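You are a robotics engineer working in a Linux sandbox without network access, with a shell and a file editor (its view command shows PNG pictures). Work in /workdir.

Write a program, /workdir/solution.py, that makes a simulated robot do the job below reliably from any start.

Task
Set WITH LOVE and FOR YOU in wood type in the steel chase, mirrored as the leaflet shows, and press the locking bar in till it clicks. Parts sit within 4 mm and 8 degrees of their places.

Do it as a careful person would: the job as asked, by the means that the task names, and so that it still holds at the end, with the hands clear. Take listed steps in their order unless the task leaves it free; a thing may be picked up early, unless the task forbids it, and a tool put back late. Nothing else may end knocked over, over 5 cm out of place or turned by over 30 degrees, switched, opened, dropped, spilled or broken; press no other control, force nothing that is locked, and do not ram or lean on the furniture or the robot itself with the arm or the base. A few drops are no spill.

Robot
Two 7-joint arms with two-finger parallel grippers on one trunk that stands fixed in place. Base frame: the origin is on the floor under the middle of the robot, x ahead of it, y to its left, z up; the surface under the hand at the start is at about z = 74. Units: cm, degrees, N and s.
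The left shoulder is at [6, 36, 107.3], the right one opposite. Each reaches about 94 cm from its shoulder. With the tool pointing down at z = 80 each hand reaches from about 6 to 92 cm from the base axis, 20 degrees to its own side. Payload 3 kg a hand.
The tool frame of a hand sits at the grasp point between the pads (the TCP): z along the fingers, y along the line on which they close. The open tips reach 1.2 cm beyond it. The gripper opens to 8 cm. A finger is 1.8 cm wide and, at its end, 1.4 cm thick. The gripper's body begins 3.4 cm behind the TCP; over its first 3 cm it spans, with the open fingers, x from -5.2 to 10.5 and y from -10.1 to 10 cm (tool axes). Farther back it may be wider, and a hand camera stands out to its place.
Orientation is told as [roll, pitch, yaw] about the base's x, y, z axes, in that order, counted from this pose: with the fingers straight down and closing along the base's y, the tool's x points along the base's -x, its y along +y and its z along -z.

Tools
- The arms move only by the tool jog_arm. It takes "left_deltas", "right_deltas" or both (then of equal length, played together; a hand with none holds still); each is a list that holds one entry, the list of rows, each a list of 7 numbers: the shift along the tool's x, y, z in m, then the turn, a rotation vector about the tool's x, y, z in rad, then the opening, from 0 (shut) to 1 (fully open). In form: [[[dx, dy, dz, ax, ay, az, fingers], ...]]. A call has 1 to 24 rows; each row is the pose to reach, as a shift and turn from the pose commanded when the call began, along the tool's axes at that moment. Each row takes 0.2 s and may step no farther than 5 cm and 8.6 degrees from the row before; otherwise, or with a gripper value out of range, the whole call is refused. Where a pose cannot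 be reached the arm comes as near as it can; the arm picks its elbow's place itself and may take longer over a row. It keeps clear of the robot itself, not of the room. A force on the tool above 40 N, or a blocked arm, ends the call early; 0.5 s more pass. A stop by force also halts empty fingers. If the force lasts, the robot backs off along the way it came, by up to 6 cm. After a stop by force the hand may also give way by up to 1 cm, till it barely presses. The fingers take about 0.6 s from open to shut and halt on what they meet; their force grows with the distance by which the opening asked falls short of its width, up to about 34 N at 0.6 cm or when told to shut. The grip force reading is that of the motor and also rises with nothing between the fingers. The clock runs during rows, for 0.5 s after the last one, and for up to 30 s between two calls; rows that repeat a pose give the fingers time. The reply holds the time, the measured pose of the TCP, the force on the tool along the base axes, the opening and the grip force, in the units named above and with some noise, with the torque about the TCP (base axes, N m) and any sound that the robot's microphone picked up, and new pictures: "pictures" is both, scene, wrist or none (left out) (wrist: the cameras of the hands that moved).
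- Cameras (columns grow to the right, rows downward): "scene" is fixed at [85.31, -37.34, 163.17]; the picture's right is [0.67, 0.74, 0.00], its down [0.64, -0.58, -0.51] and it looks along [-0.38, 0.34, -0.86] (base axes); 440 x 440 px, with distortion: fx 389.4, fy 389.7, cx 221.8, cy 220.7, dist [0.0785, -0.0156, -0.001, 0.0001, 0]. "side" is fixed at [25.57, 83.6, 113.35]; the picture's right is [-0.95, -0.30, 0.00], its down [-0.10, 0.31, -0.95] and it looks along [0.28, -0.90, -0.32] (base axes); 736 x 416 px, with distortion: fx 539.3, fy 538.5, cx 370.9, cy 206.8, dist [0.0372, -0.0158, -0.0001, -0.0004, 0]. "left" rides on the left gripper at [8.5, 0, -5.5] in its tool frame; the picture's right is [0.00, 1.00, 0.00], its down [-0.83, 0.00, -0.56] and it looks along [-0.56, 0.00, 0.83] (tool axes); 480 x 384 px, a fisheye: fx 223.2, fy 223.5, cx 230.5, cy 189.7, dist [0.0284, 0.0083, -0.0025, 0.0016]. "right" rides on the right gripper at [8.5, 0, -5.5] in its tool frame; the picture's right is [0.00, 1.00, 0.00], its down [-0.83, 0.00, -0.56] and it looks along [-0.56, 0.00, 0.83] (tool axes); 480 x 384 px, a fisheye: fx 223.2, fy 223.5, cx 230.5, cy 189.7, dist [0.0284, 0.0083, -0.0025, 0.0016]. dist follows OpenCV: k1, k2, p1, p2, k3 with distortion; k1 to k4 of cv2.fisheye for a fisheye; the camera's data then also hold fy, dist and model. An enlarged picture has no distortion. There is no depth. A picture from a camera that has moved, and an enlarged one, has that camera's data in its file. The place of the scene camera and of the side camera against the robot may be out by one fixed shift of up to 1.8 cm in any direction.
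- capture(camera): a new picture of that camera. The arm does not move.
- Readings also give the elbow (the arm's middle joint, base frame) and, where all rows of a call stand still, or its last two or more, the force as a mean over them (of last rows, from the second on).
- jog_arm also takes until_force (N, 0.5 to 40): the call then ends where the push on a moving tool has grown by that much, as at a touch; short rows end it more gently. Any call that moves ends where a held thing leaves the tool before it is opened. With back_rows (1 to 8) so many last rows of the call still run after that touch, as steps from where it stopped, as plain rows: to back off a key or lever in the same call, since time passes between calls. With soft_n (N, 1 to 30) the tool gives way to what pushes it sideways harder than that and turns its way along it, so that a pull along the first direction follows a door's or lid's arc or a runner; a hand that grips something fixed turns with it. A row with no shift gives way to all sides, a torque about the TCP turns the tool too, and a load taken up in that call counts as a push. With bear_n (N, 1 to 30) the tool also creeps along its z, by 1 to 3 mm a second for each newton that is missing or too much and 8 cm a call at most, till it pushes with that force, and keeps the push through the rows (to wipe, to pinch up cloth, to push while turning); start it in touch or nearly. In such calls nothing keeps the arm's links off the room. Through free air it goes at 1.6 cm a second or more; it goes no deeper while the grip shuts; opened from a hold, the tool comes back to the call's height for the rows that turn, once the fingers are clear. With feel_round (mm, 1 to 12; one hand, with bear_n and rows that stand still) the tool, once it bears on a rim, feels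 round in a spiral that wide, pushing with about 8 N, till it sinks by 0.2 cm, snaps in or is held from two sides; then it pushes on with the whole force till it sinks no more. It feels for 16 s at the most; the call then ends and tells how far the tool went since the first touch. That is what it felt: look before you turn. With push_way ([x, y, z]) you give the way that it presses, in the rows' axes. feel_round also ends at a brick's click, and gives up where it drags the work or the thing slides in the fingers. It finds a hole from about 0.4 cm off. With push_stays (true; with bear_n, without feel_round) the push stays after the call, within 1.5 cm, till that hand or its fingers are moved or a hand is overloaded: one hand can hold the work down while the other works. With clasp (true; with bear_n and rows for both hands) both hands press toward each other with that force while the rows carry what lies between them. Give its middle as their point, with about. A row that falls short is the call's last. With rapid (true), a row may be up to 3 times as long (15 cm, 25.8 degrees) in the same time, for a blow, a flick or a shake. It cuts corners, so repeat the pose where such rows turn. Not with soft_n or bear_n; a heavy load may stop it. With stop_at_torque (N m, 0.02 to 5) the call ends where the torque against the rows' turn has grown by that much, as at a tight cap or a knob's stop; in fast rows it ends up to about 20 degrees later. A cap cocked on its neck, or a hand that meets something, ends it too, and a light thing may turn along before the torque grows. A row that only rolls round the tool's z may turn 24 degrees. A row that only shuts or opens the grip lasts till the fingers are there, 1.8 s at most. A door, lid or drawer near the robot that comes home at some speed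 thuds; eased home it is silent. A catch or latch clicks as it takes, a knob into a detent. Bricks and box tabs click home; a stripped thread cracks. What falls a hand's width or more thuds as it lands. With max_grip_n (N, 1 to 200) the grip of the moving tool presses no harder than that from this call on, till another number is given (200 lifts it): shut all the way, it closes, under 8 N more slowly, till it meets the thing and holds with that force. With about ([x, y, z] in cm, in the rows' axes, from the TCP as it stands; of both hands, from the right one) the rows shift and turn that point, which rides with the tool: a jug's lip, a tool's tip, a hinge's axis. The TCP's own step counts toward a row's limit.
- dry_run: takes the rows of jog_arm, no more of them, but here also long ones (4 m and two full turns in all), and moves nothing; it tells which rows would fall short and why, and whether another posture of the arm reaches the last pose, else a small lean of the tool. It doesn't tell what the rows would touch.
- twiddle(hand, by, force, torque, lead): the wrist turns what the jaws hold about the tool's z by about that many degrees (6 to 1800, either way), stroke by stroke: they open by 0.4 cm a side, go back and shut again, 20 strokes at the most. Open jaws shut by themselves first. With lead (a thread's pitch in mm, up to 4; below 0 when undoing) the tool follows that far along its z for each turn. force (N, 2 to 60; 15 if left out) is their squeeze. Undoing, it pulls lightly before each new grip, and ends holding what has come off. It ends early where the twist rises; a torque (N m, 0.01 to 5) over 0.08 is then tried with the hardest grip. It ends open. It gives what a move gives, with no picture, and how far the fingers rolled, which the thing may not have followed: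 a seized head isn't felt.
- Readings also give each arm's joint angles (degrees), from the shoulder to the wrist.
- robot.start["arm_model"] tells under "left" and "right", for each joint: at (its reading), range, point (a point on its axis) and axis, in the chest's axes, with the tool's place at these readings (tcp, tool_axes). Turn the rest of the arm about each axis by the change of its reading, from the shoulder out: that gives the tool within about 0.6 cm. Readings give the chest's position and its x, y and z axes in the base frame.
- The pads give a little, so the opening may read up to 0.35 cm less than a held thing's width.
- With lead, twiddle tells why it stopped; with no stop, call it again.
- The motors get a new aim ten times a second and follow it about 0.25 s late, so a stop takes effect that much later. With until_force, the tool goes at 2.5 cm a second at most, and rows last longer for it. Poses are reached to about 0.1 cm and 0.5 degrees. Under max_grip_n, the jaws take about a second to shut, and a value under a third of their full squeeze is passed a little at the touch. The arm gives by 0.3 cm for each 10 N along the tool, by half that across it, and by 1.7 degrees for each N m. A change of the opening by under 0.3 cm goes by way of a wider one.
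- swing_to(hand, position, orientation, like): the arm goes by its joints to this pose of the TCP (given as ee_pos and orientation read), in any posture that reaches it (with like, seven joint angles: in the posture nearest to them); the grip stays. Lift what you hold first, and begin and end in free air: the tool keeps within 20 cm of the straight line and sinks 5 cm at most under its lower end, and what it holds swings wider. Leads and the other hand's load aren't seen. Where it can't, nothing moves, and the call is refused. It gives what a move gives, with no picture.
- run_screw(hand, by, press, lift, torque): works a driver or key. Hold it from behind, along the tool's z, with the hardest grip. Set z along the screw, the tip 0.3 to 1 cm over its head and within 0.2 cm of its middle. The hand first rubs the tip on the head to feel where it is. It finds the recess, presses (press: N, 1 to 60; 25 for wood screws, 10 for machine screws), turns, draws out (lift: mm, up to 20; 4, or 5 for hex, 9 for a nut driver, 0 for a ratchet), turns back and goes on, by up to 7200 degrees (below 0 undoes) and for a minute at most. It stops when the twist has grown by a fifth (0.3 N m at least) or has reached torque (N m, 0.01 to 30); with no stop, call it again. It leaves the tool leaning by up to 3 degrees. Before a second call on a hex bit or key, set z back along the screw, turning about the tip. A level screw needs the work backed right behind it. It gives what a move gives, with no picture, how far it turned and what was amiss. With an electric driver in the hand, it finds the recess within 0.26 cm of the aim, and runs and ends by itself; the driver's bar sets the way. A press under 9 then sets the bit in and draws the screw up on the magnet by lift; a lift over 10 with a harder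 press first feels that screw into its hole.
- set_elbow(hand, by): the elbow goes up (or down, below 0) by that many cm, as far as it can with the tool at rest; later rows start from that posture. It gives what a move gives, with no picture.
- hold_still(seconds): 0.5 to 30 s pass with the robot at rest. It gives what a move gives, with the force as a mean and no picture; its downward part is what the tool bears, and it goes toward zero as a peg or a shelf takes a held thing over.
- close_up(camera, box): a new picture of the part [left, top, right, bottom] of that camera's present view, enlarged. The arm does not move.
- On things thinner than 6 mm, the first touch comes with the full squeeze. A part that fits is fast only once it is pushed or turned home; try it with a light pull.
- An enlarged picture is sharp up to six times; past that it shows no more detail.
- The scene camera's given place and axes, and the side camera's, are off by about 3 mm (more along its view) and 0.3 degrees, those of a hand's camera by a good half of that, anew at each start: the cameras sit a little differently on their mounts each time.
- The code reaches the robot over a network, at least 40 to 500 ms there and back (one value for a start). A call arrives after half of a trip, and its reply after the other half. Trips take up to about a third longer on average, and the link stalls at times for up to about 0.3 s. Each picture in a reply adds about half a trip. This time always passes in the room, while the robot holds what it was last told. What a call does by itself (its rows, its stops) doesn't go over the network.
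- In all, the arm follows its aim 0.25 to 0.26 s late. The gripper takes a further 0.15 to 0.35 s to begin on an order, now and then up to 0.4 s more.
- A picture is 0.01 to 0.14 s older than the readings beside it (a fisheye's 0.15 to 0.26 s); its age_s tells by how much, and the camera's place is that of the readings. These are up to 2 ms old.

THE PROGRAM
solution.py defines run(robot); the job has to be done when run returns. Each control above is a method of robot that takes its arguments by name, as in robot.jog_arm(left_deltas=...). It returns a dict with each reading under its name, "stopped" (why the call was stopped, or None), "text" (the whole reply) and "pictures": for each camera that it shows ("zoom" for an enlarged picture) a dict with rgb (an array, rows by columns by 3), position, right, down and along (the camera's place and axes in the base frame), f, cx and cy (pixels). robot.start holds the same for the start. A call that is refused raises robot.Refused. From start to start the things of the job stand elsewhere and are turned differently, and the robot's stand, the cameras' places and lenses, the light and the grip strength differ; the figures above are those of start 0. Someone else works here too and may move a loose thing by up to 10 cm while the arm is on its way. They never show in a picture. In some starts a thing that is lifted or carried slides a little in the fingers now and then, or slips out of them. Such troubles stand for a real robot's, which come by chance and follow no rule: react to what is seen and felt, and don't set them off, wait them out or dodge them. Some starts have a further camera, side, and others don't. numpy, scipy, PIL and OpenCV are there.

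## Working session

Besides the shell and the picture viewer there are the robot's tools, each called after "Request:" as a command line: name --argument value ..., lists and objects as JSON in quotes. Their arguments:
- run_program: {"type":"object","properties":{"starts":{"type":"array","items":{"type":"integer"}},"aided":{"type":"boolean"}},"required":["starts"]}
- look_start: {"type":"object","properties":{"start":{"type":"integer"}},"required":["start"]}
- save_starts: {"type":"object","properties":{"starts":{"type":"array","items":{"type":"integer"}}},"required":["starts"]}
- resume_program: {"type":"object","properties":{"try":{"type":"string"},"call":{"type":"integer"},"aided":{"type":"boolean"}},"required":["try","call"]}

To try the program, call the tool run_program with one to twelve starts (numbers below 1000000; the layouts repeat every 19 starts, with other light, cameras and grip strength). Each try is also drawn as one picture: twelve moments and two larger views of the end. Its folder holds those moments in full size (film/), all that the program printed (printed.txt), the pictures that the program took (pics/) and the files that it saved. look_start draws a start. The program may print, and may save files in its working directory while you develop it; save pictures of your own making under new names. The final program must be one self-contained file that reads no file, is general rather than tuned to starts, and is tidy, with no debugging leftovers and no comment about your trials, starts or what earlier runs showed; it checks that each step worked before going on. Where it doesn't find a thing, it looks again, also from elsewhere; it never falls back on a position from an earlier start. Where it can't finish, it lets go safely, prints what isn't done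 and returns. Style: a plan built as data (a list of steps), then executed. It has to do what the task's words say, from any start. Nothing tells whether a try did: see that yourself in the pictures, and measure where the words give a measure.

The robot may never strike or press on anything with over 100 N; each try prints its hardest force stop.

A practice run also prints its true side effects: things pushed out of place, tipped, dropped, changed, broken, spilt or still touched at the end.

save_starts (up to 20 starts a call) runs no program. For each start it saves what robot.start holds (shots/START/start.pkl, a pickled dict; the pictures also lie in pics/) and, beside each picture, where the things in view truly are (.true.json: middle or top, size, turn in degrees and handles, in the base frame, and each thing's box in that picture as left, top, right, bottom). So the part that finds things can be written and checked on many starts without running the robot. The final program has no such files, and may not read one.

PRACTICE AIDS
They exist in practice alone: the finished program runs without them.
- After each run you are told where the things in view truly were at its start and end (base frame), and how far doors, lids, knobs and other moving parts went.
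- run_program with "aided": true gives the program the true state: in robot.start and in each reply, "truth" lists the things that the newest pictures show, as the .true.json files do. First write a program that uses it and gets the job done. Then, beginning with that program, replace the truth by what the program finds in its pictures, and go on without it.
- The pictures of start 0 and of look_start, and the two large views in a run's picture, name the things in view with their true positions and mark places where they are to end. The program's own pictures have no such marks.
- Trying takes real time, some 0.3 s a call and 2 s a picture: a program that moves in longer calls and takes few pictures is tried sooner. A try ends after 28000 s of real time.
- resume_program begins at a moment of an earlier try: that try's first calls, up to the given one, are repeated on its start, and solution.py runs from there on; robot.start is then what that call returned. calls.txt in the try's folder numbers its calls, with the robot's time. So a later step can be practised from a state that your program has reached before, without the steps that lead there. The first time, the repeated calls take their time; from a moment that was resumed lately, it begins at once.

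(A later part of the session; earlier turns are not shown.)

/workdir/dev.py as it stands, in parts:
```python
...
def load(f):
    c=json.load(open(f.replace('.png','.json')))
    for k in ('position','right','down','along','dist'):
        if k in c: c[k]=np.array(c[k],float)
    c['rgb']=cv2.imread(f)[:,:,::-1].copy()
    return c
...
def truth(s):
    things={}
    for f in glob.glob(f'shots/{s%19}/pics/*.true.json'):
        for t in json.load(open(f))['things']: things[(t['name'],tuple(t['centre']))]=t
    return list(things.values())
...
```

```bash
cd /workdir; cat src/g_type.py src/h_hand.py; cat dev.py build.py
```

```text
# ---------------------------------------------------------------- the wood type

# A block's frame: origin in the middle of its body, y toward the letter's top, z out of its face.
BLOCK_DEPTH, BODY_HEIGHT, SPACE_HEIGHT, RELIEF = 2.5, 2.12, 2.0, 0.18
SPACE, HEART = 'space', 'heart'
HALF_TURN_ALIKE = ('H', 'I', 'O', 'S', SPACE)


def both_sides(*right_half):
    return [*right_half, *((-x, y) for x, y in reversed(right_half) if x)]


# Each sort's width and the outlines of its face as it prints, in tenths of a mm.
SORTS = {
    SPACE: (139, []),
    HEART: (209, [both_sides((0, 58), (14, 76), (39, 86), (71, 80), (89, 55), (88, 20), (71, -8),
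                             (28, -48), (0, -82))]),
    'A': (239, [both_sides((66, 103), (101, -103), (32, -103), (22, -69)),
                both_sides((0, 70), (24, -40))]),
    'E': (189, [[(-75, 103), (71, 103), (71, 67), (-4, 67), (-4, 21), (68, 21), (68, -13),
                 (-4, -13), (-4, -67), (75, -67), (75, -103), (-75, -103)]]),
    'F': (189, [[(-75, 103), (75, 103), (75, 67), (0, 67), (0, 27), (71, 27), (71, -8), (0, -8),
                 (0, -103), (-75, -103)]]),
    'H': (219, [both_sides((20, 27), (20, 103), (91, 103), (91, -103), (20, -103), (20, -8))]),
    'I': (129, [both_sides((36, 103), (36, -103))]),
    'L': (189, [[(-76, 103), (-4, 103), (-4, -70), (76, -70), (76, -103), (-76, -103)]]),
    'O': (219, [both_sides((31, 103), (78, 88), (92, 58), (92, -58), (78, -88), (31, -103)),
                both_sides((0, 75), (20, 58), (20, -58), (0, -75))]),
    'R': (209, [[(-87, 103), (53, 103), (86, 79), (85, 30), (64, 7), (81, -17), (81, -103),
                 (17, -103), (17, -7), (-16, -7), (-16, -103), (-87, -103)],
                [(-16, 72), (22, 66), (22, 27), (-16, 22)]]),
    'S': (199, [[(-49, 101), (42, 101), (79, 73), (76, 43), (22, 46), (0, 75), (-24, 46), (73, -8),
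                 (86, -55), (53, -102), (-44, -102), (-81, -75), (-83, -30), (-23, -33), (-2, -80),
                 (27, -41), (-74, 23), (-87, 67)]]),
    'T': (199, [both_sides((82, 103), (82, 67), (36, 67), (36, -103))]),
    'U': (219, [both_sides((0, -74), (20, -57), (20, 103), (92, 103), (92, -55), (77, -90),
                           (31, -102))]),
    'V': (219, [both_sides((0, -45), (28, 103), (92, 103), (50, -103))]),
    'W': (319, [both_sides((30, 103), (54, -33), (77, 103), (141, 103), (104, -103), (21, -103),
                           (0, 3))]),
    'Y': (209, [both_sides((0, 28), (22, 103), (87, 103), (34, -29), (32, -103))]),
}
QUARTER_TURNS = Rotation.create_group('O').as_matrix().round()


@functools.cache
def body_half(sort):
    return np.array([SORTS[sort][0] / 100, BLOCK_DEPTH,
                     SPACE_HEIGHT if sort == SPACE else BODY_HEIGHT]) / 2


@functools.cache
def face_outlines(sort):
    """The mirrored outlines at the foot of the relief, each with the wood to its right."""
    loops = []
    for k, outline in enumerate(SORTS[sort][1]):
        loop = np.array([(-x / 100, y / 100, body_half(sort)[2]) for x, y in outline])
        anticlockwise = np.cross(loop, np.roll(loop, -1, axis=0))[:, 2].sum() > 0
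        loops.append(loop if anticlockwise == (k == 0) else loop[::-1])
    return loops


@functools.cache
def block_edges(sort):
    """Where the wood ends: at the body's outline and against the relief."""
    rows = list(box_edges(body_half(sort)))
    for loop in face_outlines(sort):
        for start, end in zip(loop, np.roll(loop, -1, axis=0)):
            inward = np.cross(UP, unit(end - start))
            rows += edge(start, end, inward, (UP, -inward), 0.35, 0.15)
            rows += edge(start + UP * RELIEF, end + UP * RELIEF, inward, (UP, inward), 0.35, 0.15)
    return np.array(rows, float)


@dataclass(eq=False)
class Block:
    sort: str
    pose: Pose
    rivals: tuple = ()  # other guesses at it that the pictures don't rule out
    is_set: bool = False
    material = 'wood'

    @property
    def half(self):
        return body_half(self.sort)

    @property
    def upright(self):
        return abs(self.pose.R[2, 2]) > 0.8 if self.sort == SPACE else self.pose.R[2, 2] > 0.8

    def boxes(self):
        relief = UP * RELIEF / 2 * (self.sort != SPACE)
        return [(self.pose @ Pose(relief), self.half + relief)]

    def labels(self, view):
        """A picture of it: 1 where wood shows, 2 where the relief does."""
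        image = np.zeros(view.size[::-1], np.uint8)
        behind = self.pose.into(view.pose.p)[2] < self.half[2]
        if not behind:
            view.paint_solid(image, self.pose.out(box_corners(self.half)), 1)
        for rise in np.linspace(0, RELIEF, 3):
            view.paint(image, [self.pose.out(loop + UP * rise)
                               for loop in face_outlines(self.sort)], 2)
        if behind:
            view.paint_solid(image, self.pose.out(box_corners(self.half)), 1)
        return image

    def gain(self, views):
        """The area, in square cm, in which these cutouts bear it out, less where they don't."""
        total = 0.0
        for view in views:
            labels = self.labels(view) * view.usable
            total += (2 * view.map('wood')[labels == 1] - 1).sum()
            total += (view.map('red' if self.sort == HEART else 'ink')[labels == 2] - 0.5).sum()
        face_down = self.sort != SPACE and self.pose.R[2, 2] < -0.8  # it looks like a space
        return total / CUT_SCALE ** 2 - 0.5 * face_down

    def misfit(self, views):
        """The share of wrong pixels in it and in a band round it."""
        wrong = area = 0
        for view in views:
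            labels = self.labels(view)
            counted = (cv2.dilate(labels, np.ones((9, 9))) > 0) & view.usable
            wrong += np.sum(((view.map('wood') > 0.5) != (labels == 1)) & counted)
            area += np.sum((labels > 0) & view.usable)
        return wrong / area if area > 2 * CUT_SCALE ** 2 else 1.0

    def fitted(self, views, reaches, prior=None):
        pose, _ = fit_box(views, 'wood', self.pose, self.half, reaches, prior,
                          edges=block_edges(self.sort))
        return replace(self, pose=pose)


def same_way_up(a, b):
    """Whether two guesses at one block come to the same, given the sort's symmetry."""
    cosines = np.sum(a.pose.R * b.pose.R, axis=0)
    if a.sort == SPACE:
        cosines = np.abs(cosines)
    elif a.sort in HALF_TURN_ALIKE:
        cosines[:2] = np.abs(cosines[:2])
    return a.sort == b.sort and cosines.min() > 0.8


def cutouts(views, point, others):
    """The sharpest part round a point from each standpoint, with the other things masked."""
    best, around = {}, point + box_corners(np.ones(3))
    for view in views:
        shown, standpoint = view.shows(around).sum(), tuple(view.given.p.round())
        sharpness = min(view.sharpness(point), CUT_SCALE)
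        if shown >= 5 and sharpness > 16 and shown * sharpness > best.get(standpoint, (0,))[0]:
            best[standpoint] = shown * sharpness, view
    parts = [Cutout(view, point, 3.3) for _, view in list(best.values())[-5:]]
    for part in parts:
        part.usable &= part.cover(others) == 0
    return parts


def box_gain(views, pose, half):
    """The area of wood that a box covers in these cutouts, less that of the ground."""
    gain = 0.0
    for view in views:
        wood = view.map('wood')
        ground = 1 - np.maximum(wood, view.map('face'))
        gain += (wood - ground)[(view.cover([Slab(pose, half)], 0) > 0) & view.usable].sum()
    return gain


def guess_box(views, seed, tilted):
    """The box of about a block's size that best fits the wood round a seed on the floor."""
    shapes = [(yaw, np.full(3, 1.1)) for yaw in range(0, 90, 30)]
    shapes += [(yaw, np.array([1.5, 1.1, 1.1])) for yaw in range(15, 180, 45)]
    tilts = [(22, way) for way in range(0, 360, 90)] if tilted else [(0, 0)]
    boxes = []
    for (yaw, half), (tilt, way) in itertools.product(shapes, tilts):
        pose = Pose(seed + UP * (1.4 if tilt else 1.1),
                    turn('z', yaw + way) @ turn('x', tilt) @ turn('z', -way))
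        box = fit_box(views, 'wood', pose, half, (0.9, 0.7),
                      None if tilt else resting(seed[2], 0.07), 0.3)
        boxes.append(fit_box(views, 'wood', *box, (0.5, 0.3, 0.2), None, 0.2))
    return max(boxes, key=lambda box: box_gain(views, *box))


def read_box(views, pose, half):
    """Guesses at which sort a box is and which way up, with the best for each side as its face."""
    guesses = [Block(sort, Pose(pose.p, pose.R @ axes)) for sort in SORTS for axes in QUARTER_TURNS
               if np.abs(np.abs(axes) @ body_half(sort) - half).max() < 0.25]
    best = []
    for guess in sorted(guesses, key=lambda guess: -guess.gain(views)):
        new_side = all(guess.pose.R[:, 2] @ other.pose.R[:, 2] < 0.8 for other in best)
        if new_side or len(best) < 6 and not any(same_way_up(guess, other) for other in best):
            best.append(guess)
    return [guess.fitted(views, (0.25, 0.15, 0.1)) for guess in best]


def identify(views, seed):
    """The block that stands at a seed on the floor, or None if none fits these cutouts."""
    if len(views) < 2:
        return None
    ranked = []
    for tilted in (False, True):
        ranked += [(guess.gain(views), guess)
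                   for guess in read_box(views, *guess_box(views, seed, tilted))]
        ranked.sort(key=lambda pair: -pair[0])
        if ranked and ranked[0][1].misfit(views) < 0.09:
            break
    if not ranked or ranked[0][1].misfit(views) > 0.2:
        return None
    top, best = ranked[0]
    return replace(best, rivals=tuple(guess for gain, guess in ranked
                                      if gain > top - 0.25 and not same_way_up(guess, best)))


def block_votes(views, grid, shown, known):
    """How much each point of a grid looks like the inside of a block that isn't known yet."""
    solid, fresh = [], []
    for view in views:
        taken, wood = view.cover(known), view.map('wood')
        filled = cv2.morphologyEx(np.maximum(wood, taken), cv2.MORPH_CLOSE, np.ones((3, 3)))
        solid.append(view.sample(np.maximum(filled, view.map('face')), grid))
        fresh.append(view.sample(wood * (1 - taken), grid))
    count = shown.sum(0)
    votes = np.where(shown, solid, 1).min(0) * (shown * fresh).sum(0) / np.maximum(count, 1)
    return cv2.GaussianBlur(votes * (count >= 2), (0, 0), 2)


# ---------------------------------------------------------------- a hand

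class Dropped(Trouble):
    """What a hand carried has left its fingers."""


@functools.cache
def hand_points(opening):
    """Points on the outside of the fingers and, with some margin, of the rest of the hand."""
    points = []
    for side, up in itertools.product((1, -1), (0, 0.5, 1.0, 1.6, 2.4, 3.4, 4.6)):
        half, thickness = FINGER_WIDTH / 2 + 0.04 * up, FINGER_THICKNESS + 0.1 + 0.25 * up
        points += [(half * a, side * (opening / 2 + thickness * b), TIP - up)
                   for a, b in itertools.product(np.linspace(-1, 1, 5), np.linspace(0, 1, 4))
                   if up == 0 or abs(a) == 1 or b in (0, 1)]
    for z, half in ((-3.1, 2.5), (-4.3, 3.2), (-5.5, 3.6), (-7.5, 3.6), (-9.5, 3.6)):
        points += [(half * a, y, z) for a in ((-1, -0.3, 0.3, 1) if z > -4 else (-1, 1))
                   for y in np.linspace(-10.6, 10.6, 15)]
    points += itertools.product((5.5, 7.2, 8.9, 10.3), (-2.6, -0.9, 0.9, 2.6), (-4.4, -7.5))
    points += [(6 * np.cos(a), 6 * np.sin(a), z) for z in (-11.5, -13.5, -16, -20, -25, -30)
               for a in np.linspace(0, 2 * np.pi, 20, endpoint=False)]
    return np.array(points, float)


class Hand:
    def __init__(self, robot, name):
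        self.robot, self.name = robot, name
        self.side = 1 if name == 'left' else -1
        self.shoulder = np.array(robot.start['arm_model'][name]['joints'][0]['point'])
        self.read(robot.start)
        self.aim = self.pose                           # the pose last commanded
        self.opening = min(self.width, FULL_OPENING)   # the opening last commanded
        self.load = None                               # what it holds, posed in the tool's frame
        self.heard = ''
        self.lens = robot.start['pictures'][name]
        self.eye = Eye(self.pose.inverse() @ camera_pose(self.lens))

    def read(self, reply):
        axes = Rotation.from_euler('xyz', reply[f'{self.name}_orientation'], degrees=True)
        self.pose = Pose(np.array(reply[f'{self.name}_ee_pos'], float), axes.as_matrix() @ DOWNWARD)
        self.width = reply[f'{self.name}_gripper_width']
        self.force = np.array(reply[f'{self.name}_wrist_force'])

    def held(self):
        """The load, posed in the room."""
        return replace(self.load, pose=self.pose @ self.load.pose)

    def easy_yaw(self, point):
        """The yaw at which the wrist's last joint is in the middle of its range."""
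        return heading(point - self.shoulder) - 45 * self.side

    def twist(self, pose):
        return wrap(heading(pose.R[:, 1]) - 90 - self.easy_yaw(pose.p))

    def can_turn_to(self, *poses):
        return all(abs(self.twist(pose)) < 155 for pose in poses)

    def path(self, start, goals, step=4.5, turn_step=8.2):
        """Poses from a start through goals, turning the way that the wrist's range allows."""
        poses = []
        for ends in itertools.pairwise([start, *goals]):
            yaws = [self.easy_yaw(end.p) + self.twist(end) for end in ends]
            a, b = (np.r_[end.p, yaw, np.degrees(to_rotvec(tool_axes(yaw).T @ end.R))]
                    for end, yaw in zip(ends, yaws))
            count = max(np.linalg.norm((b - a)[:3]) / step, np.linalg.norm((b - a)[3:]) / turn_step)
            poses += [Pose(at[:3], tool_axes(at[3]) @ from_rotvec(np.radians(at[4:])))
                      for at in np.linspace(a, b, int(count) + 2)[1:]]
        return poses

    def deltas(self, poses):
        steps = (self.aim.inverse() @ pose for pose in poses)
        return {f'{self.name}_deltas': [[
            [*(step.p / 100).tolist(), *to_rotvec(step.R).tolist(), self.opening / FULL_OPENING]
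            for step in steps]]}

    def reaches(self, goals):
        """Whether the arm can go from where it is through these poses."""
        poses = self.path(self.aim, goals, step=100, turn_step=60)
        return 'fall short' not in self.robot.dry_run(**self.deltas(poses[:24]))['text']

    def jog(self, poses, **options):
        """Runs rows through these poses. Tells whether they were stopped."""
        for first in range(0, len(poses), 20):
            reply = self.robot.jog_arm(**self.deltas(poses[first:first + 20]), **options)
            self.read(reply)
            self.heard += reply['text']
            self.aim = poses[first:first + 20][-1]
            if reply['stopped'] or 'bear_n' in options:
                self.aim = self.pose.shifted(-self.pose.R @ (GIVE * (self.force @ self.pose.R)))
            if reply['stopped']:
                self.check_load()
                return True
        return False

    def check_load(self):
        if self.load:
            self.jog_still(2)
            if self.width < 0.6:
                raise Dropped(f'the {self.load.sort} slipped out of the fingers')

    def jog_still(self, rows):
        self.read(self.robot.jog_arm(**self.deltas([self.aim] * rows)))

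    def move(self, *goals, step=4.5):
        """Goes through free air, with a short halt at each goal."""
        poses = []
        for start, goal in itertools.pairwise([self.aim, *goals]):
            poses += self.path(start, [goal], step) + [goal]
        if self.jog(poses):
            raise Trouble(f'the {self.name} hand was stopped on its way')
        off = np.linalg.norm(self.pose.p - self.aim.p)
        if np.linalg.norm(self.force) < 3:  # the readings tell where the commands really point
            error, share = self.aim.inverse() @ self.pose, 0.4 if off < 0.2 else 0.9
            self.aim = self.aim @ Pose(error.p * share, from_rotvec(to_rotvec(error.R) * share))
        return off

    def settle(self, goal, tolerance=0.07):
        for _ in range(3):
            if self.move(goal, step=2.0) < tolerance and angle_between(self.pose.R, goal.R) < 0.3:
                break

    def feel(self, *goals, force=3.0, step=0.25):
        """Goes slowly and stops at a touch. Tells whether it touched."""
        return self.jog(self.path(self.aim, goals, step, 2.0), until_force=force)

    def set_opening(self, opening):
        self.opening = float(np.clip(opening, 0, FULL_OPENING))
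        self.jog_still(1)

    def expected_view(self, pose):
        """The geometry of the picture that the camera would take with the tool at a pose."""
        return View(self.lens, self.eye, self.width, pose @ self.eye.mount)

    def capture(self):
        return View(self.robot.capture(camera=self.name)['pictures'][self.name], self.eye, self.width)

    def zoom_box(self, points):
        """The square of the picture that holds these points, as far as it shows them."""
        view = self.expected_view(self.pose)
        pixels = view.project(points).clip(0, view.size)
        side = np.clip(np.ptp(pixels, axis=0).max(), 80, view.size)
        low = np.clip((pixels.min(0) + pixels.max(0) - side) / 2, 0, view.size - side)
        return np.r_[low, low + side].astype(int)

    def zoom(self, points):
        reply = self.robot.close_up(camera=self.name, box=self.zoom_box(points).tolist())
        return View(reply['pictures']['zoom'], self.eye, self.width)
import json, cv2, numpy as np, glob, sys
sys.path.insert(0,'src')
from explib import proj, rpy, tool
from mont import mont
def load(f):
    c=json.load(open(f.replace('.png','.json')))
    for k in ('position','right','down','along','dist'):
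        if k in c: c[k]=np.array(c[k],float)
    c['rgb']=cv2.imread(f)[:,:,::-1].copy()
    return c
def rect(c,x0,x1,y0,y1,z,s):
    # picture as seen from robot: up=+x, left=+y
    X,Y=np.meshgrid(np.arange(x1,x0,-1/s),np.arange(y1,y0,-1/s),indexing='ij')
    uv=proj(c,np.stack([X.ravel(),Y.ravel(),np.full(X.size,z)],1)).reshape(X.shape+(2,)).astype(np.float32)
    return cv2.remap(c['rgb'],uv[...,0],uv[...,1],cv2.INTER_LINEAR)
def ray(c,u,v):
    d=c['right']*(u-c['cx'])/c['f']+c['down']*(v-c['cy'])/c.get('fy',c['f'])+c['along']; return d/np.linalg.norm(d)
def tri(obs):
    A=np.zeros((3,3));b=np.zeros(3)
    for c,u,v in obs:
        d=ray(c,u,v); M=np.eye(3)-np.outer(d,d); A+=M; b+=M@c['position']
    return np.linalg.solve(A,b)
def survey(s,run='008'):
    import pickle
    d=f'runs/{run}_start{s}'; C,log=pickle.load(open(d+'/log.pkl','rb'))
    fs=sorted(f for f in glob.glob(d+'/pics/*.png') if '/000_' not in f)
    assert len(fs)==len(log)
    return C,[(t,h,f) for (t,h),f in zip(log,fs)]
def truth(s):
    things={}
    for f in glob.glob(f'shots/{s%19}/pics/*.true.json'):
        for t in json.load(open(f))['things']: things[(t['name'],tuple(t['centre']))]=t
    return list(things.values())
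def eyes_of(s):
    import pickle, sol
    d=pickle.load(open(f'shots/{s%19}/start.pkl','rb'))
    return {h:sol.Eye(sol.Pose(np.array(d[h+'_ee_pos']),rpy(*d[h+'_orientation'])).inverse()@sol.camera_pose(d['pictures'][h])) for h in ('left','right')}
def views_of(s,pin=False):
    import sol
    C,L=survey(s); E=eyes_of(s)
    V=[]
    for t,h,f in L:
        v=sol.View(load(f),E[h],8.0); v.tag=t; v.hand=h; v.file=f; V.append(v)
    ch=sol.spot_chase(V[0],76.1)
    for h in E: E[h].tint=sol.mat_colour([v for v in V if v.hand==h and v.tag=='S1f'][0],ch)
    CV=[v for v in V if v.tag[0]=='C']
    ch,q=sol.fit_chase(CV,ch,(0.8,0.6),False)
    ch,q=sol.fit_chase(CV,ch,(0.6,0.5,0.3,0.2,0.12,0.1,0.1),True,*([1e-3] if pin else []))
    return V,ch,q,E

def overlay(v,pose,edges,mat,reach=0.15,k=2):
    import sol
    im=cv2.resize(v.rgb[:,:,::-1],None,fx=k,fy=k,interpolation=cv2.INTER_CUBIC)
    P,A,g=sol.probe(v,mat,pose,edges,reach)
    for p,a,d in zip(P,A,g):
        u=(v.project(p)+.5)*k-.5; w=(v.project(p+a*d)+.5)*k-.5
        cv2.circle(im,tuple(np.round(u).astype(int)),1,(0,255,0),-1); cv2.circle(im,tuple(np.round(w).astype(int)),1,(0,0,255),-1)
    return im
def cached(s):
    import pickle,os,sol
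    C,L=survey(s); E=eyes_of(s); f=f'w/cal{s}.pkl'
    if not os.path.exists(f):
        V,ch,q,E=views_of(s,True); pickle.dump((ch.p,ch.R,{h:(e.error.p,e.error.R,e.tint) for h,e in E.items()}),open(f,'wb'))
    p,R,cal=pickle.load(open(f,'rb')); V=[]
    for h,(a,b,t) in cal.items(): E[h].error=sol.Pose(a,b); E[h].tint=t
    for t,h,f in L:
        v=sol.View(load(f),E[h],8.0); v.tag=t; v.hand=h; v.file=f; V.append(v)
    return V,sol.Pose(p,R),E
import sys,glob
parts=sorted(glob.glob('/workdir/src/[a-z]*_*.py'))
txt=''.join(open(p).read() for p in parts)
open('/workdir/sol.py','w').write(txt)
extra=''.join('\n\n'+open(f).read() for f in sys.argv[1:] if f!='final')
if sys.argv[1:]: open('/workdir/solution.py','w').write(txt+extra)
```

View /workdir/start0/pics/000_scene.png

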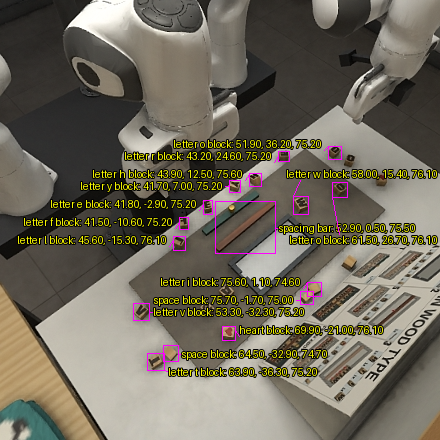

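```bash
cd /workdir; cat src/e5.py; cat src/explib.py; python3 - <<'E'
import json,glob
for s in (0,2):
    from dev import truth
    for t in truth(s): print(t)
    print()
E
ls runs/008_start0; ls runs/008_start0/pics | head -80 | tr '\n' ' '
```

```text
def plan_view(c,x0,x1,y0,y1,z,s):
    X,Y=np.meshgrid(np.arange(x0,x1,1/s),np.arange(y0,y1,1/s),indexing='ij')
    uv=proj(c,np.stack([X.ravel(),Y.ravel(),np.full(X.size,z)],1)).reshape(X.shape+(2,)).astype(np.float32)
    return cv2.remap(c['rgb'],uv[...,0],uv[...,1],cv2.INTER_LINEAR)
def find_chase(c):
    s=4; im=np.log(plan_view(c,25,85,-35,35,76.2,s).mean(2).astype(np.float32)+10)
    X,Y=np.meshgrid(np.arange(-7.5,7.51,1/s),np.arange(-12.5,12.51,1/s),indexing='ij')
    d=np.maximum(abs(X)-5.0,abs(Y)-9.87); t=(abs(d)>0.6).astype(np.float32)
    sc=cv2.matchTemplate(im,t,cv2.TM_CCOEFF_NORMED); i,j=np.unravel_index(sc.argmax(),sc.shape)
    return np.array([25+i/s+7.5,-35+j/s+12.5,76.2]),sc.max()
def blobs(c,C,sg):
    s=5; im=plan_view(c,C[0]-27,C[0]+17,C[1]-50,C[1]+50,75.8,s).astype(np.float32)+4
    l=np.log(im); mat=np.median(l[50:180,120:380].reshape(-1,3),0); l-=mat
    gb=l[...,1]-l[...,2]; rg=l[...,0]-l[...,1]
    m=((gb+rg>0.3)&(gb>0.9*rg-0.03)&(rg>0.03)).astype(np.uint8)
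    m=cv2.morphologyEx(cv2.morphologyEx(m,cv2.MORPH_CLOSE,np.ones((5,5))),cv2.MORPH_OPEN,np.ones((4,4)))
    n,lab,st,cen=cv2.connectedComponentsWithStats(m)
    P=[np.array([C[0]-27+cen[k,1]/s,C[1]-50+cen[k,0]/s,75.8]) for k in range(1,n) if st[k,4]>30]
    return [p for p in P if (p[1]-C[1])*sg>-1.5]
def run(robot):
    log=[]
    L=Arm(robot,'left'); R=Arm(robot,'right')
    L.go([38,42,102],tool(0))
    R.go([42,-5,103],tool(0)); r=robot.capture(camera='right'); log.append(('overview','right'))
    C,sc=find_chase(r['pictures']['right']); print(C,sc)
    for A,sg in ((R,-1),(L,1)):
        pts=None
        for tag,p,yaw,lean in (('S1',[-16,20,22],0,0),('S3',[-5,32,22],90,0),('S2',[4,22,22],170,0),('C1',[0,0,12],175,0),('C2',[0,0,14],90,0),('C3',[8,0,17],10,-30),('C4',[-2,0,11],10,15)):
            A.go(C+np.array(p)*[1,sg,1],tool(-sg*yaw,lean),step=4.5,ang=8.4,hold=1)
            if tag[0]=='S':
                r=robot.capture(camera=A.name); log.append((tag+'f',A.name)); c=r['pictures'][A.name]
                if pts is None: pts=blobs(c,C,sg); print(A.name,len(pts))
                U=proj(c,np.array(pts)); rad=2.6*c['f']/np.linalg.norm(np.array(pts)-c['position'],axis=1); left=list(range(len(pts)))
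                while left:
                    left.sort(key=lambda k:U[k,0]); g=[left[0]]
                    for k in sorted(left[1:],key=lambda k:np.linalg.norm(U[k]-U[g[0]])):
                        h=g+[k]
                        if ((U[h]+rad[h,None]).max(0)-(U[h]-rad[h,None]).min(0)).max()<95: g=h
                    lo=(U[g]-rad[g,None]).min(0); hi=(U[g]+rad[g,None]).max(0); m=(lo+hi)/2; h=max(40,(hi-lo).max()/2)
                    box=[int(max(0,m[0]-h)),int(max(0,m[1]-h)),int(min(480,m[0]+h)),int(min(384,m[1]+h))]
                    if box[2]-box[0]>20 and box[3]-box[1]>20: robot.close_up(camera=A.name,box=box); log.append((tag,A.name))
                    left=[k for k in left if k not in g]
            if tag[0]=='C' or tag=='S2':
                c=A.cam(); U=proj(c,C+np.array([[a*6.2,b*11,0] for a in (-1,0,1) for b in (-1,0,1)])); lo=np.maximum(U.min(0),0); hi=np.minimum(U.max(0),[480,384])
                robot.close_up(camera=A.name,box=[int(v) for v in (*lo,*hi)]); log.append(('C'+tag,A.name))
        A.go([38,42*sg,102],tool(0),step=4.5,ang=8.4)
    pickle.dump((C,log),open('log.pkl','wb'))
import numpy as np, pickle, cv2, time
from scipy.spatial.transform import Rotation as Rot
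R0=np.diag([-1.,1.,-1.])
def rpy(r,p,y): return Rot.from_euler('xyz',[r,p,y],degrees=True).as_matrix()@R0
def tool(yaw,lean=0.,side=0.):
    return rpy(0,0,yaw)@Rot.from_euler('y',lean,degrees=True).as_matrix()@Rot.from_euler('x',side,degrees=True).as_matrix()
class Arm:
    def __init__(s,robot,name):
        s.robot=robot; s.name=name; s.read(robot.start); s.cp=s.p.copy(); s.cR=s.R.copy(); s.open=min(1.0,s.w/8)
    def read(s,r):
        s.last=r
        s.p=np.array(r[s.name+'_ee_pos']); s.R=rpy(*r[s.name+'_orientation']); s.w=r[s.name+'_gripper_width']; s.f=np.array(r[s.name+'_wrist_force']); s.q=r[s.name+'_joint angles']
    def go(s,p=None,R=None,opening=None,step=4.0,ang=8.0,hold=0,**kw):
        p=s.cp if p is None else np.array(p,float); R=s.cR if R is None else R
        o=s.open if opening is None else opening/8
        while True:
            d=s.cR.T@(p-s.cp); rv=Rot.from_matrix(s.cR.T@R).as_rotvec()
            n=max(1,int(np.ceil(max(np.linalg.norm(d)/step,np.degrees(np.linalg.norm(rv))/ang))))
            m=min(n,24-hold)
            rows=[list(d*k/n/100)+list(rv*k/n)+[o] for k in range(1,m+1)]
            rows+= [rows[-1]]*hold
            r=s.robot.jog_arm(**{s.name+'_deltas':[[[float(v) for v in x] for x in rows]]},**kw)
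            s.read(r); s.open=o
            if r['stopped']:
                print('STOP',r['stopped']); s.cp=s.p.copy(); s.cR=s.R.copy(); return r
            s.cp=s.cp+s.cR@d*m/n; s.cR=s.cR@Rot.from_rotvec(rv*m/n).as_matrix()
            if m==n: return r
    def err(s):
        return np.round(s.p-s.cp,2), np.round(np.degrees(Rot.from_matrix(s.R@s.cR.T).as_rotvec()),2)
    def cam(s):
        c=s.robot.start['pictures'][s.name]
        Rs=rpy(*s.robot.start[s.name+'_orientation']); ps=np.array(s.robot.start[s.name+'_ee_pos'])
        M=s.R@Rs.T
        d=dict(c); d['position']=s.p+M@(c['position']-ps)
        for k in ('right','down','along'): d[k]=M@c[k]
        return d
    def zoom(s,pt,half):
        c=s.cam(); pt=np.array(pt,float); v=pt-c['position']; dist=np.linalg.norm(v); v/=dist
        u=proj(c,pt[None])[0]; h=half/dist*c['f']
        box=[int(max(0,u[0]-h)),int(max(0,u[1]-h)),int(min(480,u[0]+h)),int(min(384,u[1]+h))]
        r=s.robot.close_up(camera=s.name,box=box); s.read(r) if s.name+'_ee_pos' in r else None
        return r
def proj(c,P):
    v=np.atleast_2d(P)-c['position']; x=v@c['right']; y=v@c['down']; z=v@c['along']
    if c.get('model')=='fisheye':
        r=np.hypot(x,y)+1e-12; t=np.arctan2(r,z); k=c['dist']; td=t*(1+k[0]*t**2+k[1]*t**4+k[2]*t**6+k[3]*t**8)
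        return np.stack([c['cx']+c['f']*td*x/r,c['cy']+c['fy']*td*y/r],-1)
    x=x/z;y=y/z
    if c.get('model')=='radial':
        k=c['dist']; r2=x*x+y*y; g=1+k[0]*r2+k[1]*r2*r2
        x,y=x*g+2*k[2]*x*y+k[3]*(r2+2*x*x),y*g+k[2]*(r2+2*y*y)+2*k[3]*x*y
    return np.stack([c['cx']+c['f']*x,c['cy']+c.get('fy',c['f'])*y],-1)
def fixed_zoom(robot,name,pt,half):
    c=robot.start['pictures'][name]; pt=np.array(pt,float); u=proj(c,pt[None])[0]; h=half/np.linalg.norm(pt-c['position'])*c['f']; H,W=c['rgb'].shape[:2]
    return robot.close_up(camera=name,box=[int(max(0,u[0]-h)),int(max(0,u[1]-h)),int(min(W,u[0]+h)),int(min(H,u[1]+h))])
{'name': 'spacing bar', 'centre': [52.9, 0.5, 75.5], 'size': [19.9, 1.6, 1.2], 'yaw': -89.0, 'tilt': 0, 'foot_top_z': [74.9, 76.1], 'box': [11, 74, 104, 109]}
{'name': 'letter w block', 'centre': [58.0, 15.4, 76.1], 'size': [3.2, 2.5, 2.3], 'yaw': -18.0, 'tilt': 0, 'foot_top_z': [74.9, 77.2], 'box': [120, 96, 145, 127]}
{'name': 'letter i block', 'centre': [75.6, 1.1, 74.6], 'size': [1.3, 2.5, 2.3], 'yaw': 73.0, 'tilt': 90, 'foot_top_z': [74.0, 75.3], 'box': [85, 194, 98, 209]}
{'name': 'letter t block', 'centre': [63.9, -36.3, 75.2], 'size': [2.0, 2.5, 2.3], 'yaw': 170.0, 'tilt': 0, 'foot_top_z': [74.0, 76.3], 'box': [-32, 155, -20, 169]}
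{'name': 'letter h block', 'centre': [43.9, 12.5, 75.6], 'size': [2.2, 2.5, 2.3], 'yaw': 82.0, 'tilt': 27, 'foot_top_z': [74.0, 77.2], 'box': [88, 3, 120, 36]}
{'name': 'space block', 'centre': [64.5, -32.9, 74.7], 'size': [1.4, 2.5, 2.0], 'yaw': -151.0, 'tilt': 90, 'foot_top_z': [74.0, 75.4], 'box': [-24, 156, -12, 170]}
{'name': 'letter l block', 'centre': [45.6, -15.3, 76.1], 'size': [1.9, 2.5, 2.3], 'yaw': 113.0, 'tilt': 0, 'foot_top_z': [74.9, 77.2], 'box': [-23, 56, 2, 87]}
{'name': 'letter o block', 'centre': [51.9, 36.2, 75.2], 'size': [2.2, 2.5, 2.3], 'yaw': -180.0, 'tilt': 0, 'foot_top_z': [74.0, 76.3], 'box': [267, 55, 292, 73]}
{'name': 'letter v block', 'centre': [53.3, -32.3, 75.2], 'size': [2.2, 2.5, 2.3], 'yaw': 10.0, 'tilt': 0, 'foot_top_z': [74.0, 76.3]}
{'name': 'letter e block', 'centre': [41.8, -2.9, 75.2], 'size': [1.9, 2.5, 2.3], 'yaw': -118.0, 'tilt': 0, 'foot_top_z': [74.0, 76.3], 'box': [12, 14, 44, 50]}
{'name': 'heart block', 'centre': [69.9, -21.0, 76.1], 'size': [2.1, 2.5, 2.3], 'yaw': -51.0, 'tilt': 0, 'foot_top_z': [74.9, 77.2], 'box': [5, 174, 19, 191]}
{'name': 'letter f block', 'centre': [41.5, -10.6, 75.2], 'size': [1.9, 2.5, 2.3], 'yaw': 56.0, 'tilt': 0, 'foot_top_z': [74.0, 76.3], 'box': [-14, 25, 16, 62]}
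{'name': 'letter o block', 'centre': [61.5, 26.7, 76.1], 'size': [2.2, 2.5, 2.3], 'yaw': 82.0, 'tilt': 0, 'foot_top_z': [74.9, 77.2], 'box': [200, 120, 218, 142]}
{'name': 'letter r block', 'centre': [43.2, 24.6, 75.2], 'size': [2.1, 2.5, 2.3], 'yaw': -40.0, 'tilt': 0, 'foot_top_z': [74.0, 76.3], 'box': [173, -14, 205, 14]}
{'name': 'space block', 'centre': [75.7, -1.7, 75.0], 'size': [1.4, 2.5, 2.0], 'yaw': 177.0, 'tilt': 0, 'foot_top_z': [74.0, 76.0], 'box': [73, 197, 86, 208]}
{'name': 'letter y block', 'centre': [41.7, 7.0, 75.2], 'size': [2.1, 2.5, 2.3], 'yaw': -62.0, 'tilt': 0, 'foot_top_z': [74.0, 76.3], 'box': [54, -5, 93, 32]}

{'name': 'spacing bar', 'centre': [42.9, -4.5, 75.5], 'size': [19.9, 1.6, 1.2], 'yaw': -89.0, 'tilt': 0, 'foot_top_z': [74.9, 76.1], 'box': [21, 44, 105, 79]}
{'name': 'letter w block', 'centre': [58.6, 23.7, 76.1], 'size': [3.2, 2.5, 2.3], 'yaw': 118.0, 'tilt': 0, 'foot_top_z': [74.9, 77.2], 'box': [194, 116, 217, 140]}
{'name': 'letter i block', 'centre': [32.7, -3.0, 75.2], 'size': [1.3, 2.5, 2.3], 'yaw': -9.0, 'tilt': 0, 'foot_top_z': [74.0, 76.3], 'box': [45, -3, 74, 20]}
{'name': 'letter t block', 'centre': [62.4, -32.8, 76.1], 'size': [2.0, 2.5, 2.3], 'yaw': 137.0, 'tilt': 0, 'foot_top_z': [74.9, 77.2], 'box': [-1, 153, 11, 167]}
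{'name': 'letter h block', 'centre': [46.2, 27.6, 75.7], 'size': [2.2, 2.5, 2.3], 'yaw': 43.0, 'tilt': 25, 'foot_top_z': [73.9, 77.5], 'box': [215, 46, 238, 67]}
{'name': 'space block', 'centre': [35.7, 10.2, 75.9], 'size': [1.4, 2.5, 2.0], 'yaw': -6.0, 'tilt': 0, 'foot_top_z': [74.9, 76.9], 'box': [107, -4, 133, 14]}
{'name': 'letter l block', 'centre': [38.2, -3.8, 76.1], 'size': [1.9, 2.5, 2.3], 'yaw': 135.0, 'tilt': 0, 'foot_top_z': [74.9, 77.2], 'box': [43, 22, 71, 51]}
{'name': 'letter o block', 'centre': [40.3, 28.9, 75.1], 'size': [2.2, 2.5, 2.3], 'yaw': -22.0, 'tilt': 90, 'foot_top_z': [74.0, 76.2], 'box': [227, 12, 244, 29]}
{'name': 'letter v block', 'centre': [31.6, -23.6, 75.2], 'size': [2.2, 2.5, 2.3], 'yaw': -22.0, 'tilt': 0, 'foot_top_z': [74.0, 76.3], 'box': [-10, 23, 7, 45]}
{'name': 'letter e block', 'centre': [32.5, -10.4, 75.3], 'size': [1.9, 2.5, 2.3], 'yaw': 101.0, 'tilt': 90, 'foot_top_z': [74.0, 76.5], 'box': [16, 3, 48, 34]}
{'name': 'heart block', 'centre': [36.6, -20.1, 76.1], 'size': [2.1, 2.5, 2.3], 'yaw': -45.0, 'tilt': 0, 'foot_top_z': [74.9, 77.2], 'box': [-9, 36, 16, 66]}
{'name': 'letter f block', 'centre': [33.8, -38.1, 75.2], 'size': [1.9, 2.5, 2.3], 'yaw': 67.0, 'tilt': 0, 'foot_top_z': [74.0, 76.3]}
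{'name': 'letter o block', 'centre': [43.1, -19.3, 76.1], 'size': [2.2, 2.5, 2.3], 'yaw': -5.0, 'tilt': 0, 'foot_top_z': [74.9, 77.2], 'box': [0, 68, 22, 89]}
{'name': 'letter r block', 'centre': [56.5, 33.3, 75.2], 'size': [2.1, 2.5, 2.3], 'yaw': 119.0, 'tilt': 0, 'foot_top_z': [74.0, 76.3], 'box': [251, 105, 269, 126]}
{'name': 'space block', 'centre': [56.0, -35.1, 75.9], 'size': [1.4, 2.5, 2.0], 'yaw': -115.0, 'tilt': 0, 'foot_top_z': [74.9, 76.9], 'box': [-14, 132, -3, 147]}
{'name': 'letter y block', 'centre': [49.0, 15.6, 76.1], 'size': [2.1, 2.5, 2.3], 'yaw': 96.0, 'tilt': 0, 'foot_top_z': [74.9, 77.2], 'box': [145, 68, 166, 86]}

calls.txt
film
film.png
log.pkl
pics
printed.txt
solution.py
000_left.json 000_left.png 000_right.json 000_right.png 000_scene.json 000_scene.png 000_side.json 000_side.png 003_right.json 003_right.png 006_right.json 006_right.png 007_zoom.json 007_zoom.png 008_zoom.json 008_zoom.png 009_zoom.json 009_zoom.png 010_zoom.json 010_zoom.png 011_zoom.json 011_zoom.png 012_zoom.json 012_zoom.png 015_right.json 015_right.png 016_zoom.json 016_zoom.png 017_zoom.json 017_zoom.png 018_zoom.json 018_zoom.png 019_zoom.json 019_zoom.png 020_zoom.json 020_zoom.png 021_zoom.json 021_zoom.png 023_right.json 023_right.png 025_zoom.json 025_zoom.png 026_zoom.json 026_zoom.png 027_zoom.json 027_zoom.png 028_zoom.json 028_zoom.png 029_zoom.json 029_zoom.png 030_zoom.json 030_zoom.png 031_zoom.json 031_zoom.png 032_zoom.json 032_zoom.png 034_zoom.json 034_zoom.png 037_zoom.json 037_zoom.png 039_zoom.json 039_zoom.png 042_zoom.json 042_zoom.png 046_left.json 046_left.png 047_zoom.json 047_zoom.png 048_zoom.json 048_zoom.png 049_zoom.json 049_zoom.png 050_zoom.json 050_zoom.png 051_zoom.json 051_zoom.png 052_zoom.json 052_zoom.png 055_left.json 055_left.png 
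```

```bash
cd /workdir; cat t13.py; cat t12.py; ls w | head -100 | tr '\n' ' '; python3 - <<'E'
import pickle
d=pickle.load(open('shots/0/start.pkl','rb'))
print(d.keys()); print(d['arm_model']); print(d['text'][:1500])
E
```

```text
from dev import *
import sol,pickle
np.set_printoptions(precision=3,suppress=True,linewidth=200)
ims=[]
for s in (0,5,7,9):
    V,ch,E=cached(s); B=[(sol.Block(n,sol.Pose(p,R)),mf) for n,p,R,mf in pickle.load(open(f'w/blocks{s}.pkl','rb'))]; sh=[];dz=[]
    for b,mf in B:
        vs=sol.cut_views([v for v in V if v.tag[0]=='S'],b.pose.p,[o for o,_ in B if o is not b])
        if mf<0.15 and b.pose.R[2,2]>0.99:
            dz.append((b.pose.p[1]-ch.p[1],min(b.pose.p[2]-b.half[2]-f for f in (74.0,74.9) if b.pose.p[2]-b.half[2]-f>-.4)))
            for v in vs:
                P,A,g=sol.probe(v,'wood',b.pose,sol.block_edges(b.sort),0.2)
                sh.append(np.linalg.lstsq(A@v.pose.R[:,:2],g,rcond=None)[0])
        if (s,b.sort) in ((5,'Y'),(7,'T'),(7,'R'),(5,'H')) and b.pose.R[2,2]>0.8 and mf>0.09:
            for v in vs[:3]:
                L=b.labels(v); m=(np.stack([v.map('face'),v.map('wood'),(L==1)*0.8],-1)*255).astype(np.uint8)
                ims+=[v.rgb[20:-20,20:-20,::-1],m[20:-20,20:-20]]
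    print(s,np.std(sh,0),np.abs(sh).max(0),np.round(sorted(dz),2)[:,1])
mont(ims,'w/m.png',6,scale=1.5)
from dev import *
import sol,pickle
from sol import UP
np.set_printoptions(precision=3,suppress=True,linewidth=200)
D=[]
for s in range(10):
    V,ch,E=cached(s); B=[(sol.Block(n,sol.Pose(p,R)),mf) for n,p,R,mf in pickle.load(open(f'w/blocks{s}.pkl','rb'))]
    for b,mf in B:
        if mf<0.13 and b.pose.R[2,2]>0.99:
            vs=[v for v in sol.cut_views([v for v in V if v.tag[0]=='S'],b.pose.p,[o for o,_ in B if o is not b]) if v.sharpness>20]
            for v in vs: v.map('wood'); v.map('face'); v.rgb=v.rgb
            if len(vs)>=3: D.append([b,vs])
print(len(D))
def clear():
    for f in (sol.body_half,sol.face_outlines,sol.block_edges): f.cache_clear()
for it in range(4):
    acc={}; glob_=[]
    for d in D:
        b=d[0]=d[0].fitted(d[1],[(.15,0),(.1,0)]); loops=sol.face_outlines(b.sort); nv=sum(map(len,loops)); 
        rows=[];gaps=[]
        for v in d[1]:
            P,A,g=sol.probe(v,'wood',b.pose,sol.box_edges(b.half,0.3),0.12); r=sol.box_outline_rows(b.pose,b.half,P,A)
            rows.append(np.hstack([r,np.zeros((len(g),1+2*nv))])); gaps.append(g); k0=0
            for loop in loops:
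                for i in range(len(loop)):
                    j=(i+1)%len(loop); a,e=loop[i],loop[j]; inw=np.cross(UP,sol.unit(e-a))
                    ed=np.array(sol.edge(a,e,inw,(UP,-inw),.15,.15)+sol.edge(a+UP*sol.RELIEF,e+UP*sol.RELIEF,inw,(UP,inw),.15,.15))
                    P,A,g=sol.probe(v,'wood',b.pose,ed,0.2 if it<2 else .12)
                    L=b.pose.into(P); Al=A@b.pose.R; t=(L-a)[:,:2]@(e-a)[:2]/np.sum((e-a)**2)
                    r=np.zeros((len(g),10+2*nv)); r[:,:6]=sol.motion_rows(P,A,b.pose.p); r[:,8]=Al[:,2]; r[:,9]=Al[:,2]*(L[:,2]>a[2]+.01)
                    r[:,10+2*(k0+i):12+2*(k0+i)]=Al[:,:2]*(1-t)[:,None]; r[:,10+2*(k0+j):12+2*(k0+j)]=Al[:,:2]*t[:,None]
                    rows.append(r); gaps.append(g)
                k0+=len(loop)
        r=np.vstack(rows); g=np.concatenate(gaps); w=1/(1+(g/(.1 if it<2 else .04))**2)
        H=r.T@(r*w[:,None]); y=r.T@(g*w); K=H[6:,:6]@np.linalg.inv(H[:6,:6])
        a=acc.setdefault(b.sort,[0,0,0]); a[0]+=H[6:,6:]-K@H[:6,6:]; a[1]+=y[6:]-K@y[:6]; a[2]+=1
    for n,(H,y,c) in sorted(acc.items()):
        st=np.linalg.solve(H+np.eye(len(y))*1.0,y)
        if n!='space': glob_.append(st[:4])
        if it==3: print(n,c,'size',2*(sol.body_half(n)+st[:3]),'relief',round(sol.RELIEF+st[3],3),[[tuple(int(round(v)) for v in p) for p in l] for l in sol.SORTS[n][1]])
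        H2=H[4:,4:]; 
        if len(H2):
            dv=np.linalg.solve(H2+np.eye(len(H2))*2.0,y[4:]).reshape(-1,2); k=0; new=[]
            for loop in sol.face_outlines(n):
                new.append([(-100*(p[0]+q[0]),100*(p[1]+q[1])) for p,q in zip(loop,dv[k:k+len(loop)])]); k+=len(loop)
            sol.SORTS[n]=(sol.SORTS[n][0],new)
    m=np.median(glob_,0); sol.BODY_HEIGHT+=2*m[2]; sol.RELIEF+=m[3]; clear(); print(it,sol.BODY_HEIGHT,sol.RELIEF,m)
ims=[]
for n in sorted(acc):
    b,v=max(((b,v) for b,vs in D if b.sort==n for v in vs),key=lambda p:sol.unit(p[1].pose.p-p[0].pose.p)[2]*p[1].usable[50:150,50:150].mean())
    g=sol.level_grid((0,0),(1.7,1.4),b.half[2]+sol.RELIEF,1/70); im=np.ascontiguousarray(v.sample(v.rgb,b.pose.out(g)).swapaxes(0,1)[::-1,:,::-1])
    for l in sol.face_outlines(n): cv2.polylines(im,[np.round(np.c_[(l[:,0]+1.7)*70,(1.4-l[:,1])*70]).astype(np.int32)],True,(0,255,0))
    ims.append(im)
mont(ims,'w/m.png',8)
a.png b.png b0.png b1.png b2.png b3.png b4.png b5.png b6.png b7.png b8.png b9.png blocks0.pkl blocks1.pkl blocks2.pkl blocks3.pkl blocks4.pkl blocks5.pkl blocks6.pkl blocks7.pkl blocks8.pkl blocks9.pkl cal0.pkl cal1.pkl cal2.pkl cal3.pkl cal4.pkl cal5.pkl cal6.pkl cal7.pkl cal8.pkl cal9.pkl glyphs.pkl m.png o0.txt o1.txt dict_keys(['stopped', 'text', 't', 'left_ee_pos', 'left_orientation', 'left_wrist_force', 'left_torque', 'left_gripper_width', 'left_gripper_force', 'left_joint angles', 'left_elbow', 'right_ee_pos', 'right_orientation', 'right_wrist_force', 'right_torque', 'right_gripper_width', 'right_gripper_force', 'right_joint angles', 'right_elbow', 'chest position', 'chest axes', 'pictures', 'arm_model'])
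{'left': {'at': [5.27, 1.74, 1.45, 125.16, -0.06, 53.11, 6.74], 'range': [[-164.0, 164.0], [-99.0, 99.0], [-164.0, 164.0], [6.0, 174.0], [-164.0, 164.0], [-33.0, 179.0], [-209.0, 119.0]], 'point': [[6.0, 36.0, 0.0], [6.0, 36.0, 0.0], [6.95, 35.91, 31.59], [15.14, 34.95, 31.34], [50.56, 30.77, 14.88], [50.56, 30.77, 14.88], [59.3, 29.73, 4.18]], 'axis': [[0.0, 0.0, -1.0], [0.0918, 0.9958, 0.0], [-0.0302, 0.0028, -0.9995], [0.1169, 0.9931, -0.0008], [-0.7942, 0.094, 0.6004], [0.1175, 0.9931, 0.0], [0.0001, 0.0, 1.0]], 'slides': [False, False, False, False, False, False, False], 'tcp': [59.3, 29.73, -5.82], 'tool_axes': [[-1.0, 0.0001, 0.0001], [0.0001, 1.0, 0.0], [-0.0001, 0.0, -1.0]]}, 'right': {'at': [19.15, -8.17, 5.82, 124.45, 0.92, 63.68, 24.5], 'range': [[-164.0, 164.0], [-99.0, 99.0], [-164.0, 164.0], [6.0, 174.0], [-164.0, 164.0], [-33.0, 179.0], [-209.0, 119.0]], 'point': [[6.0, -36.0, 0.0], [6.0, -36.0, 0.0], [1.76, -37.47, 31.28], [9.16, -34.02, 32.45], [43.75, -18.11, 22.82], [43.75, -18.11, 22.82], [51.76, -14.46, 12.12]], 'axis': [[0.0, 0.0, 1.0], [-0.328, 0.9447, 0.0], [-0.1343, -0.0466, 0.9898], [-0.4212, 0.9069, -0.0144], [0.8156, 0.3717, -0.4434], [-0.4147, 0.91, 0.0], [0.0, 0.0, -1.0]], 'slides': [False, False, False, False, False, False, False], 'tcp': [51.76, -14.46, 2.12], 'tool_axes': [[-1.0, 0.0, 0.0], [0.0, 1.0, 0.0], [0.0, 0.0, -1.0]]}}
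t: 0.0
left_ee_pos: [59.31, 29.72, 101.47]
left_orientation: [0.0, 0.0, 0.0]
left_wrist_force: [0.5, 0.3, 0.5]
left_torque: [-0.02, 0.0, 0.0]
left_gripper_width: 7.99
left_gripper_force: 0.0
left_joint angles: [5.3, 1.7, 1.4, 125.2, -0.1, 53.1, 6.7]
left_elbow: [14.97, 34.99, 138.5]
right_ee_pos: [51.75, -14.46, 109.41]
right_orientation: [0.0, 0.0, 0.0]
right_wrist_force: [-0.6, -0.1, 0.2]
right_torque: [-0.01, 0.01, -0.01]
right_gripper_width: 8.02
right_gripper_force: 0.1
right_joint angles: [19.1, -8.2, 5.8, 124.5, 0.9, 63.7, 24.5]
right_elbow: [9.16, -33.69, 139.79]
chest position: [0.01, -0.0, 107.29]
chest axes: [[1.0, 0.0, 0.0], [0.0, 1.0, 0.0], [0.0, 0.0, 1.0]]
```

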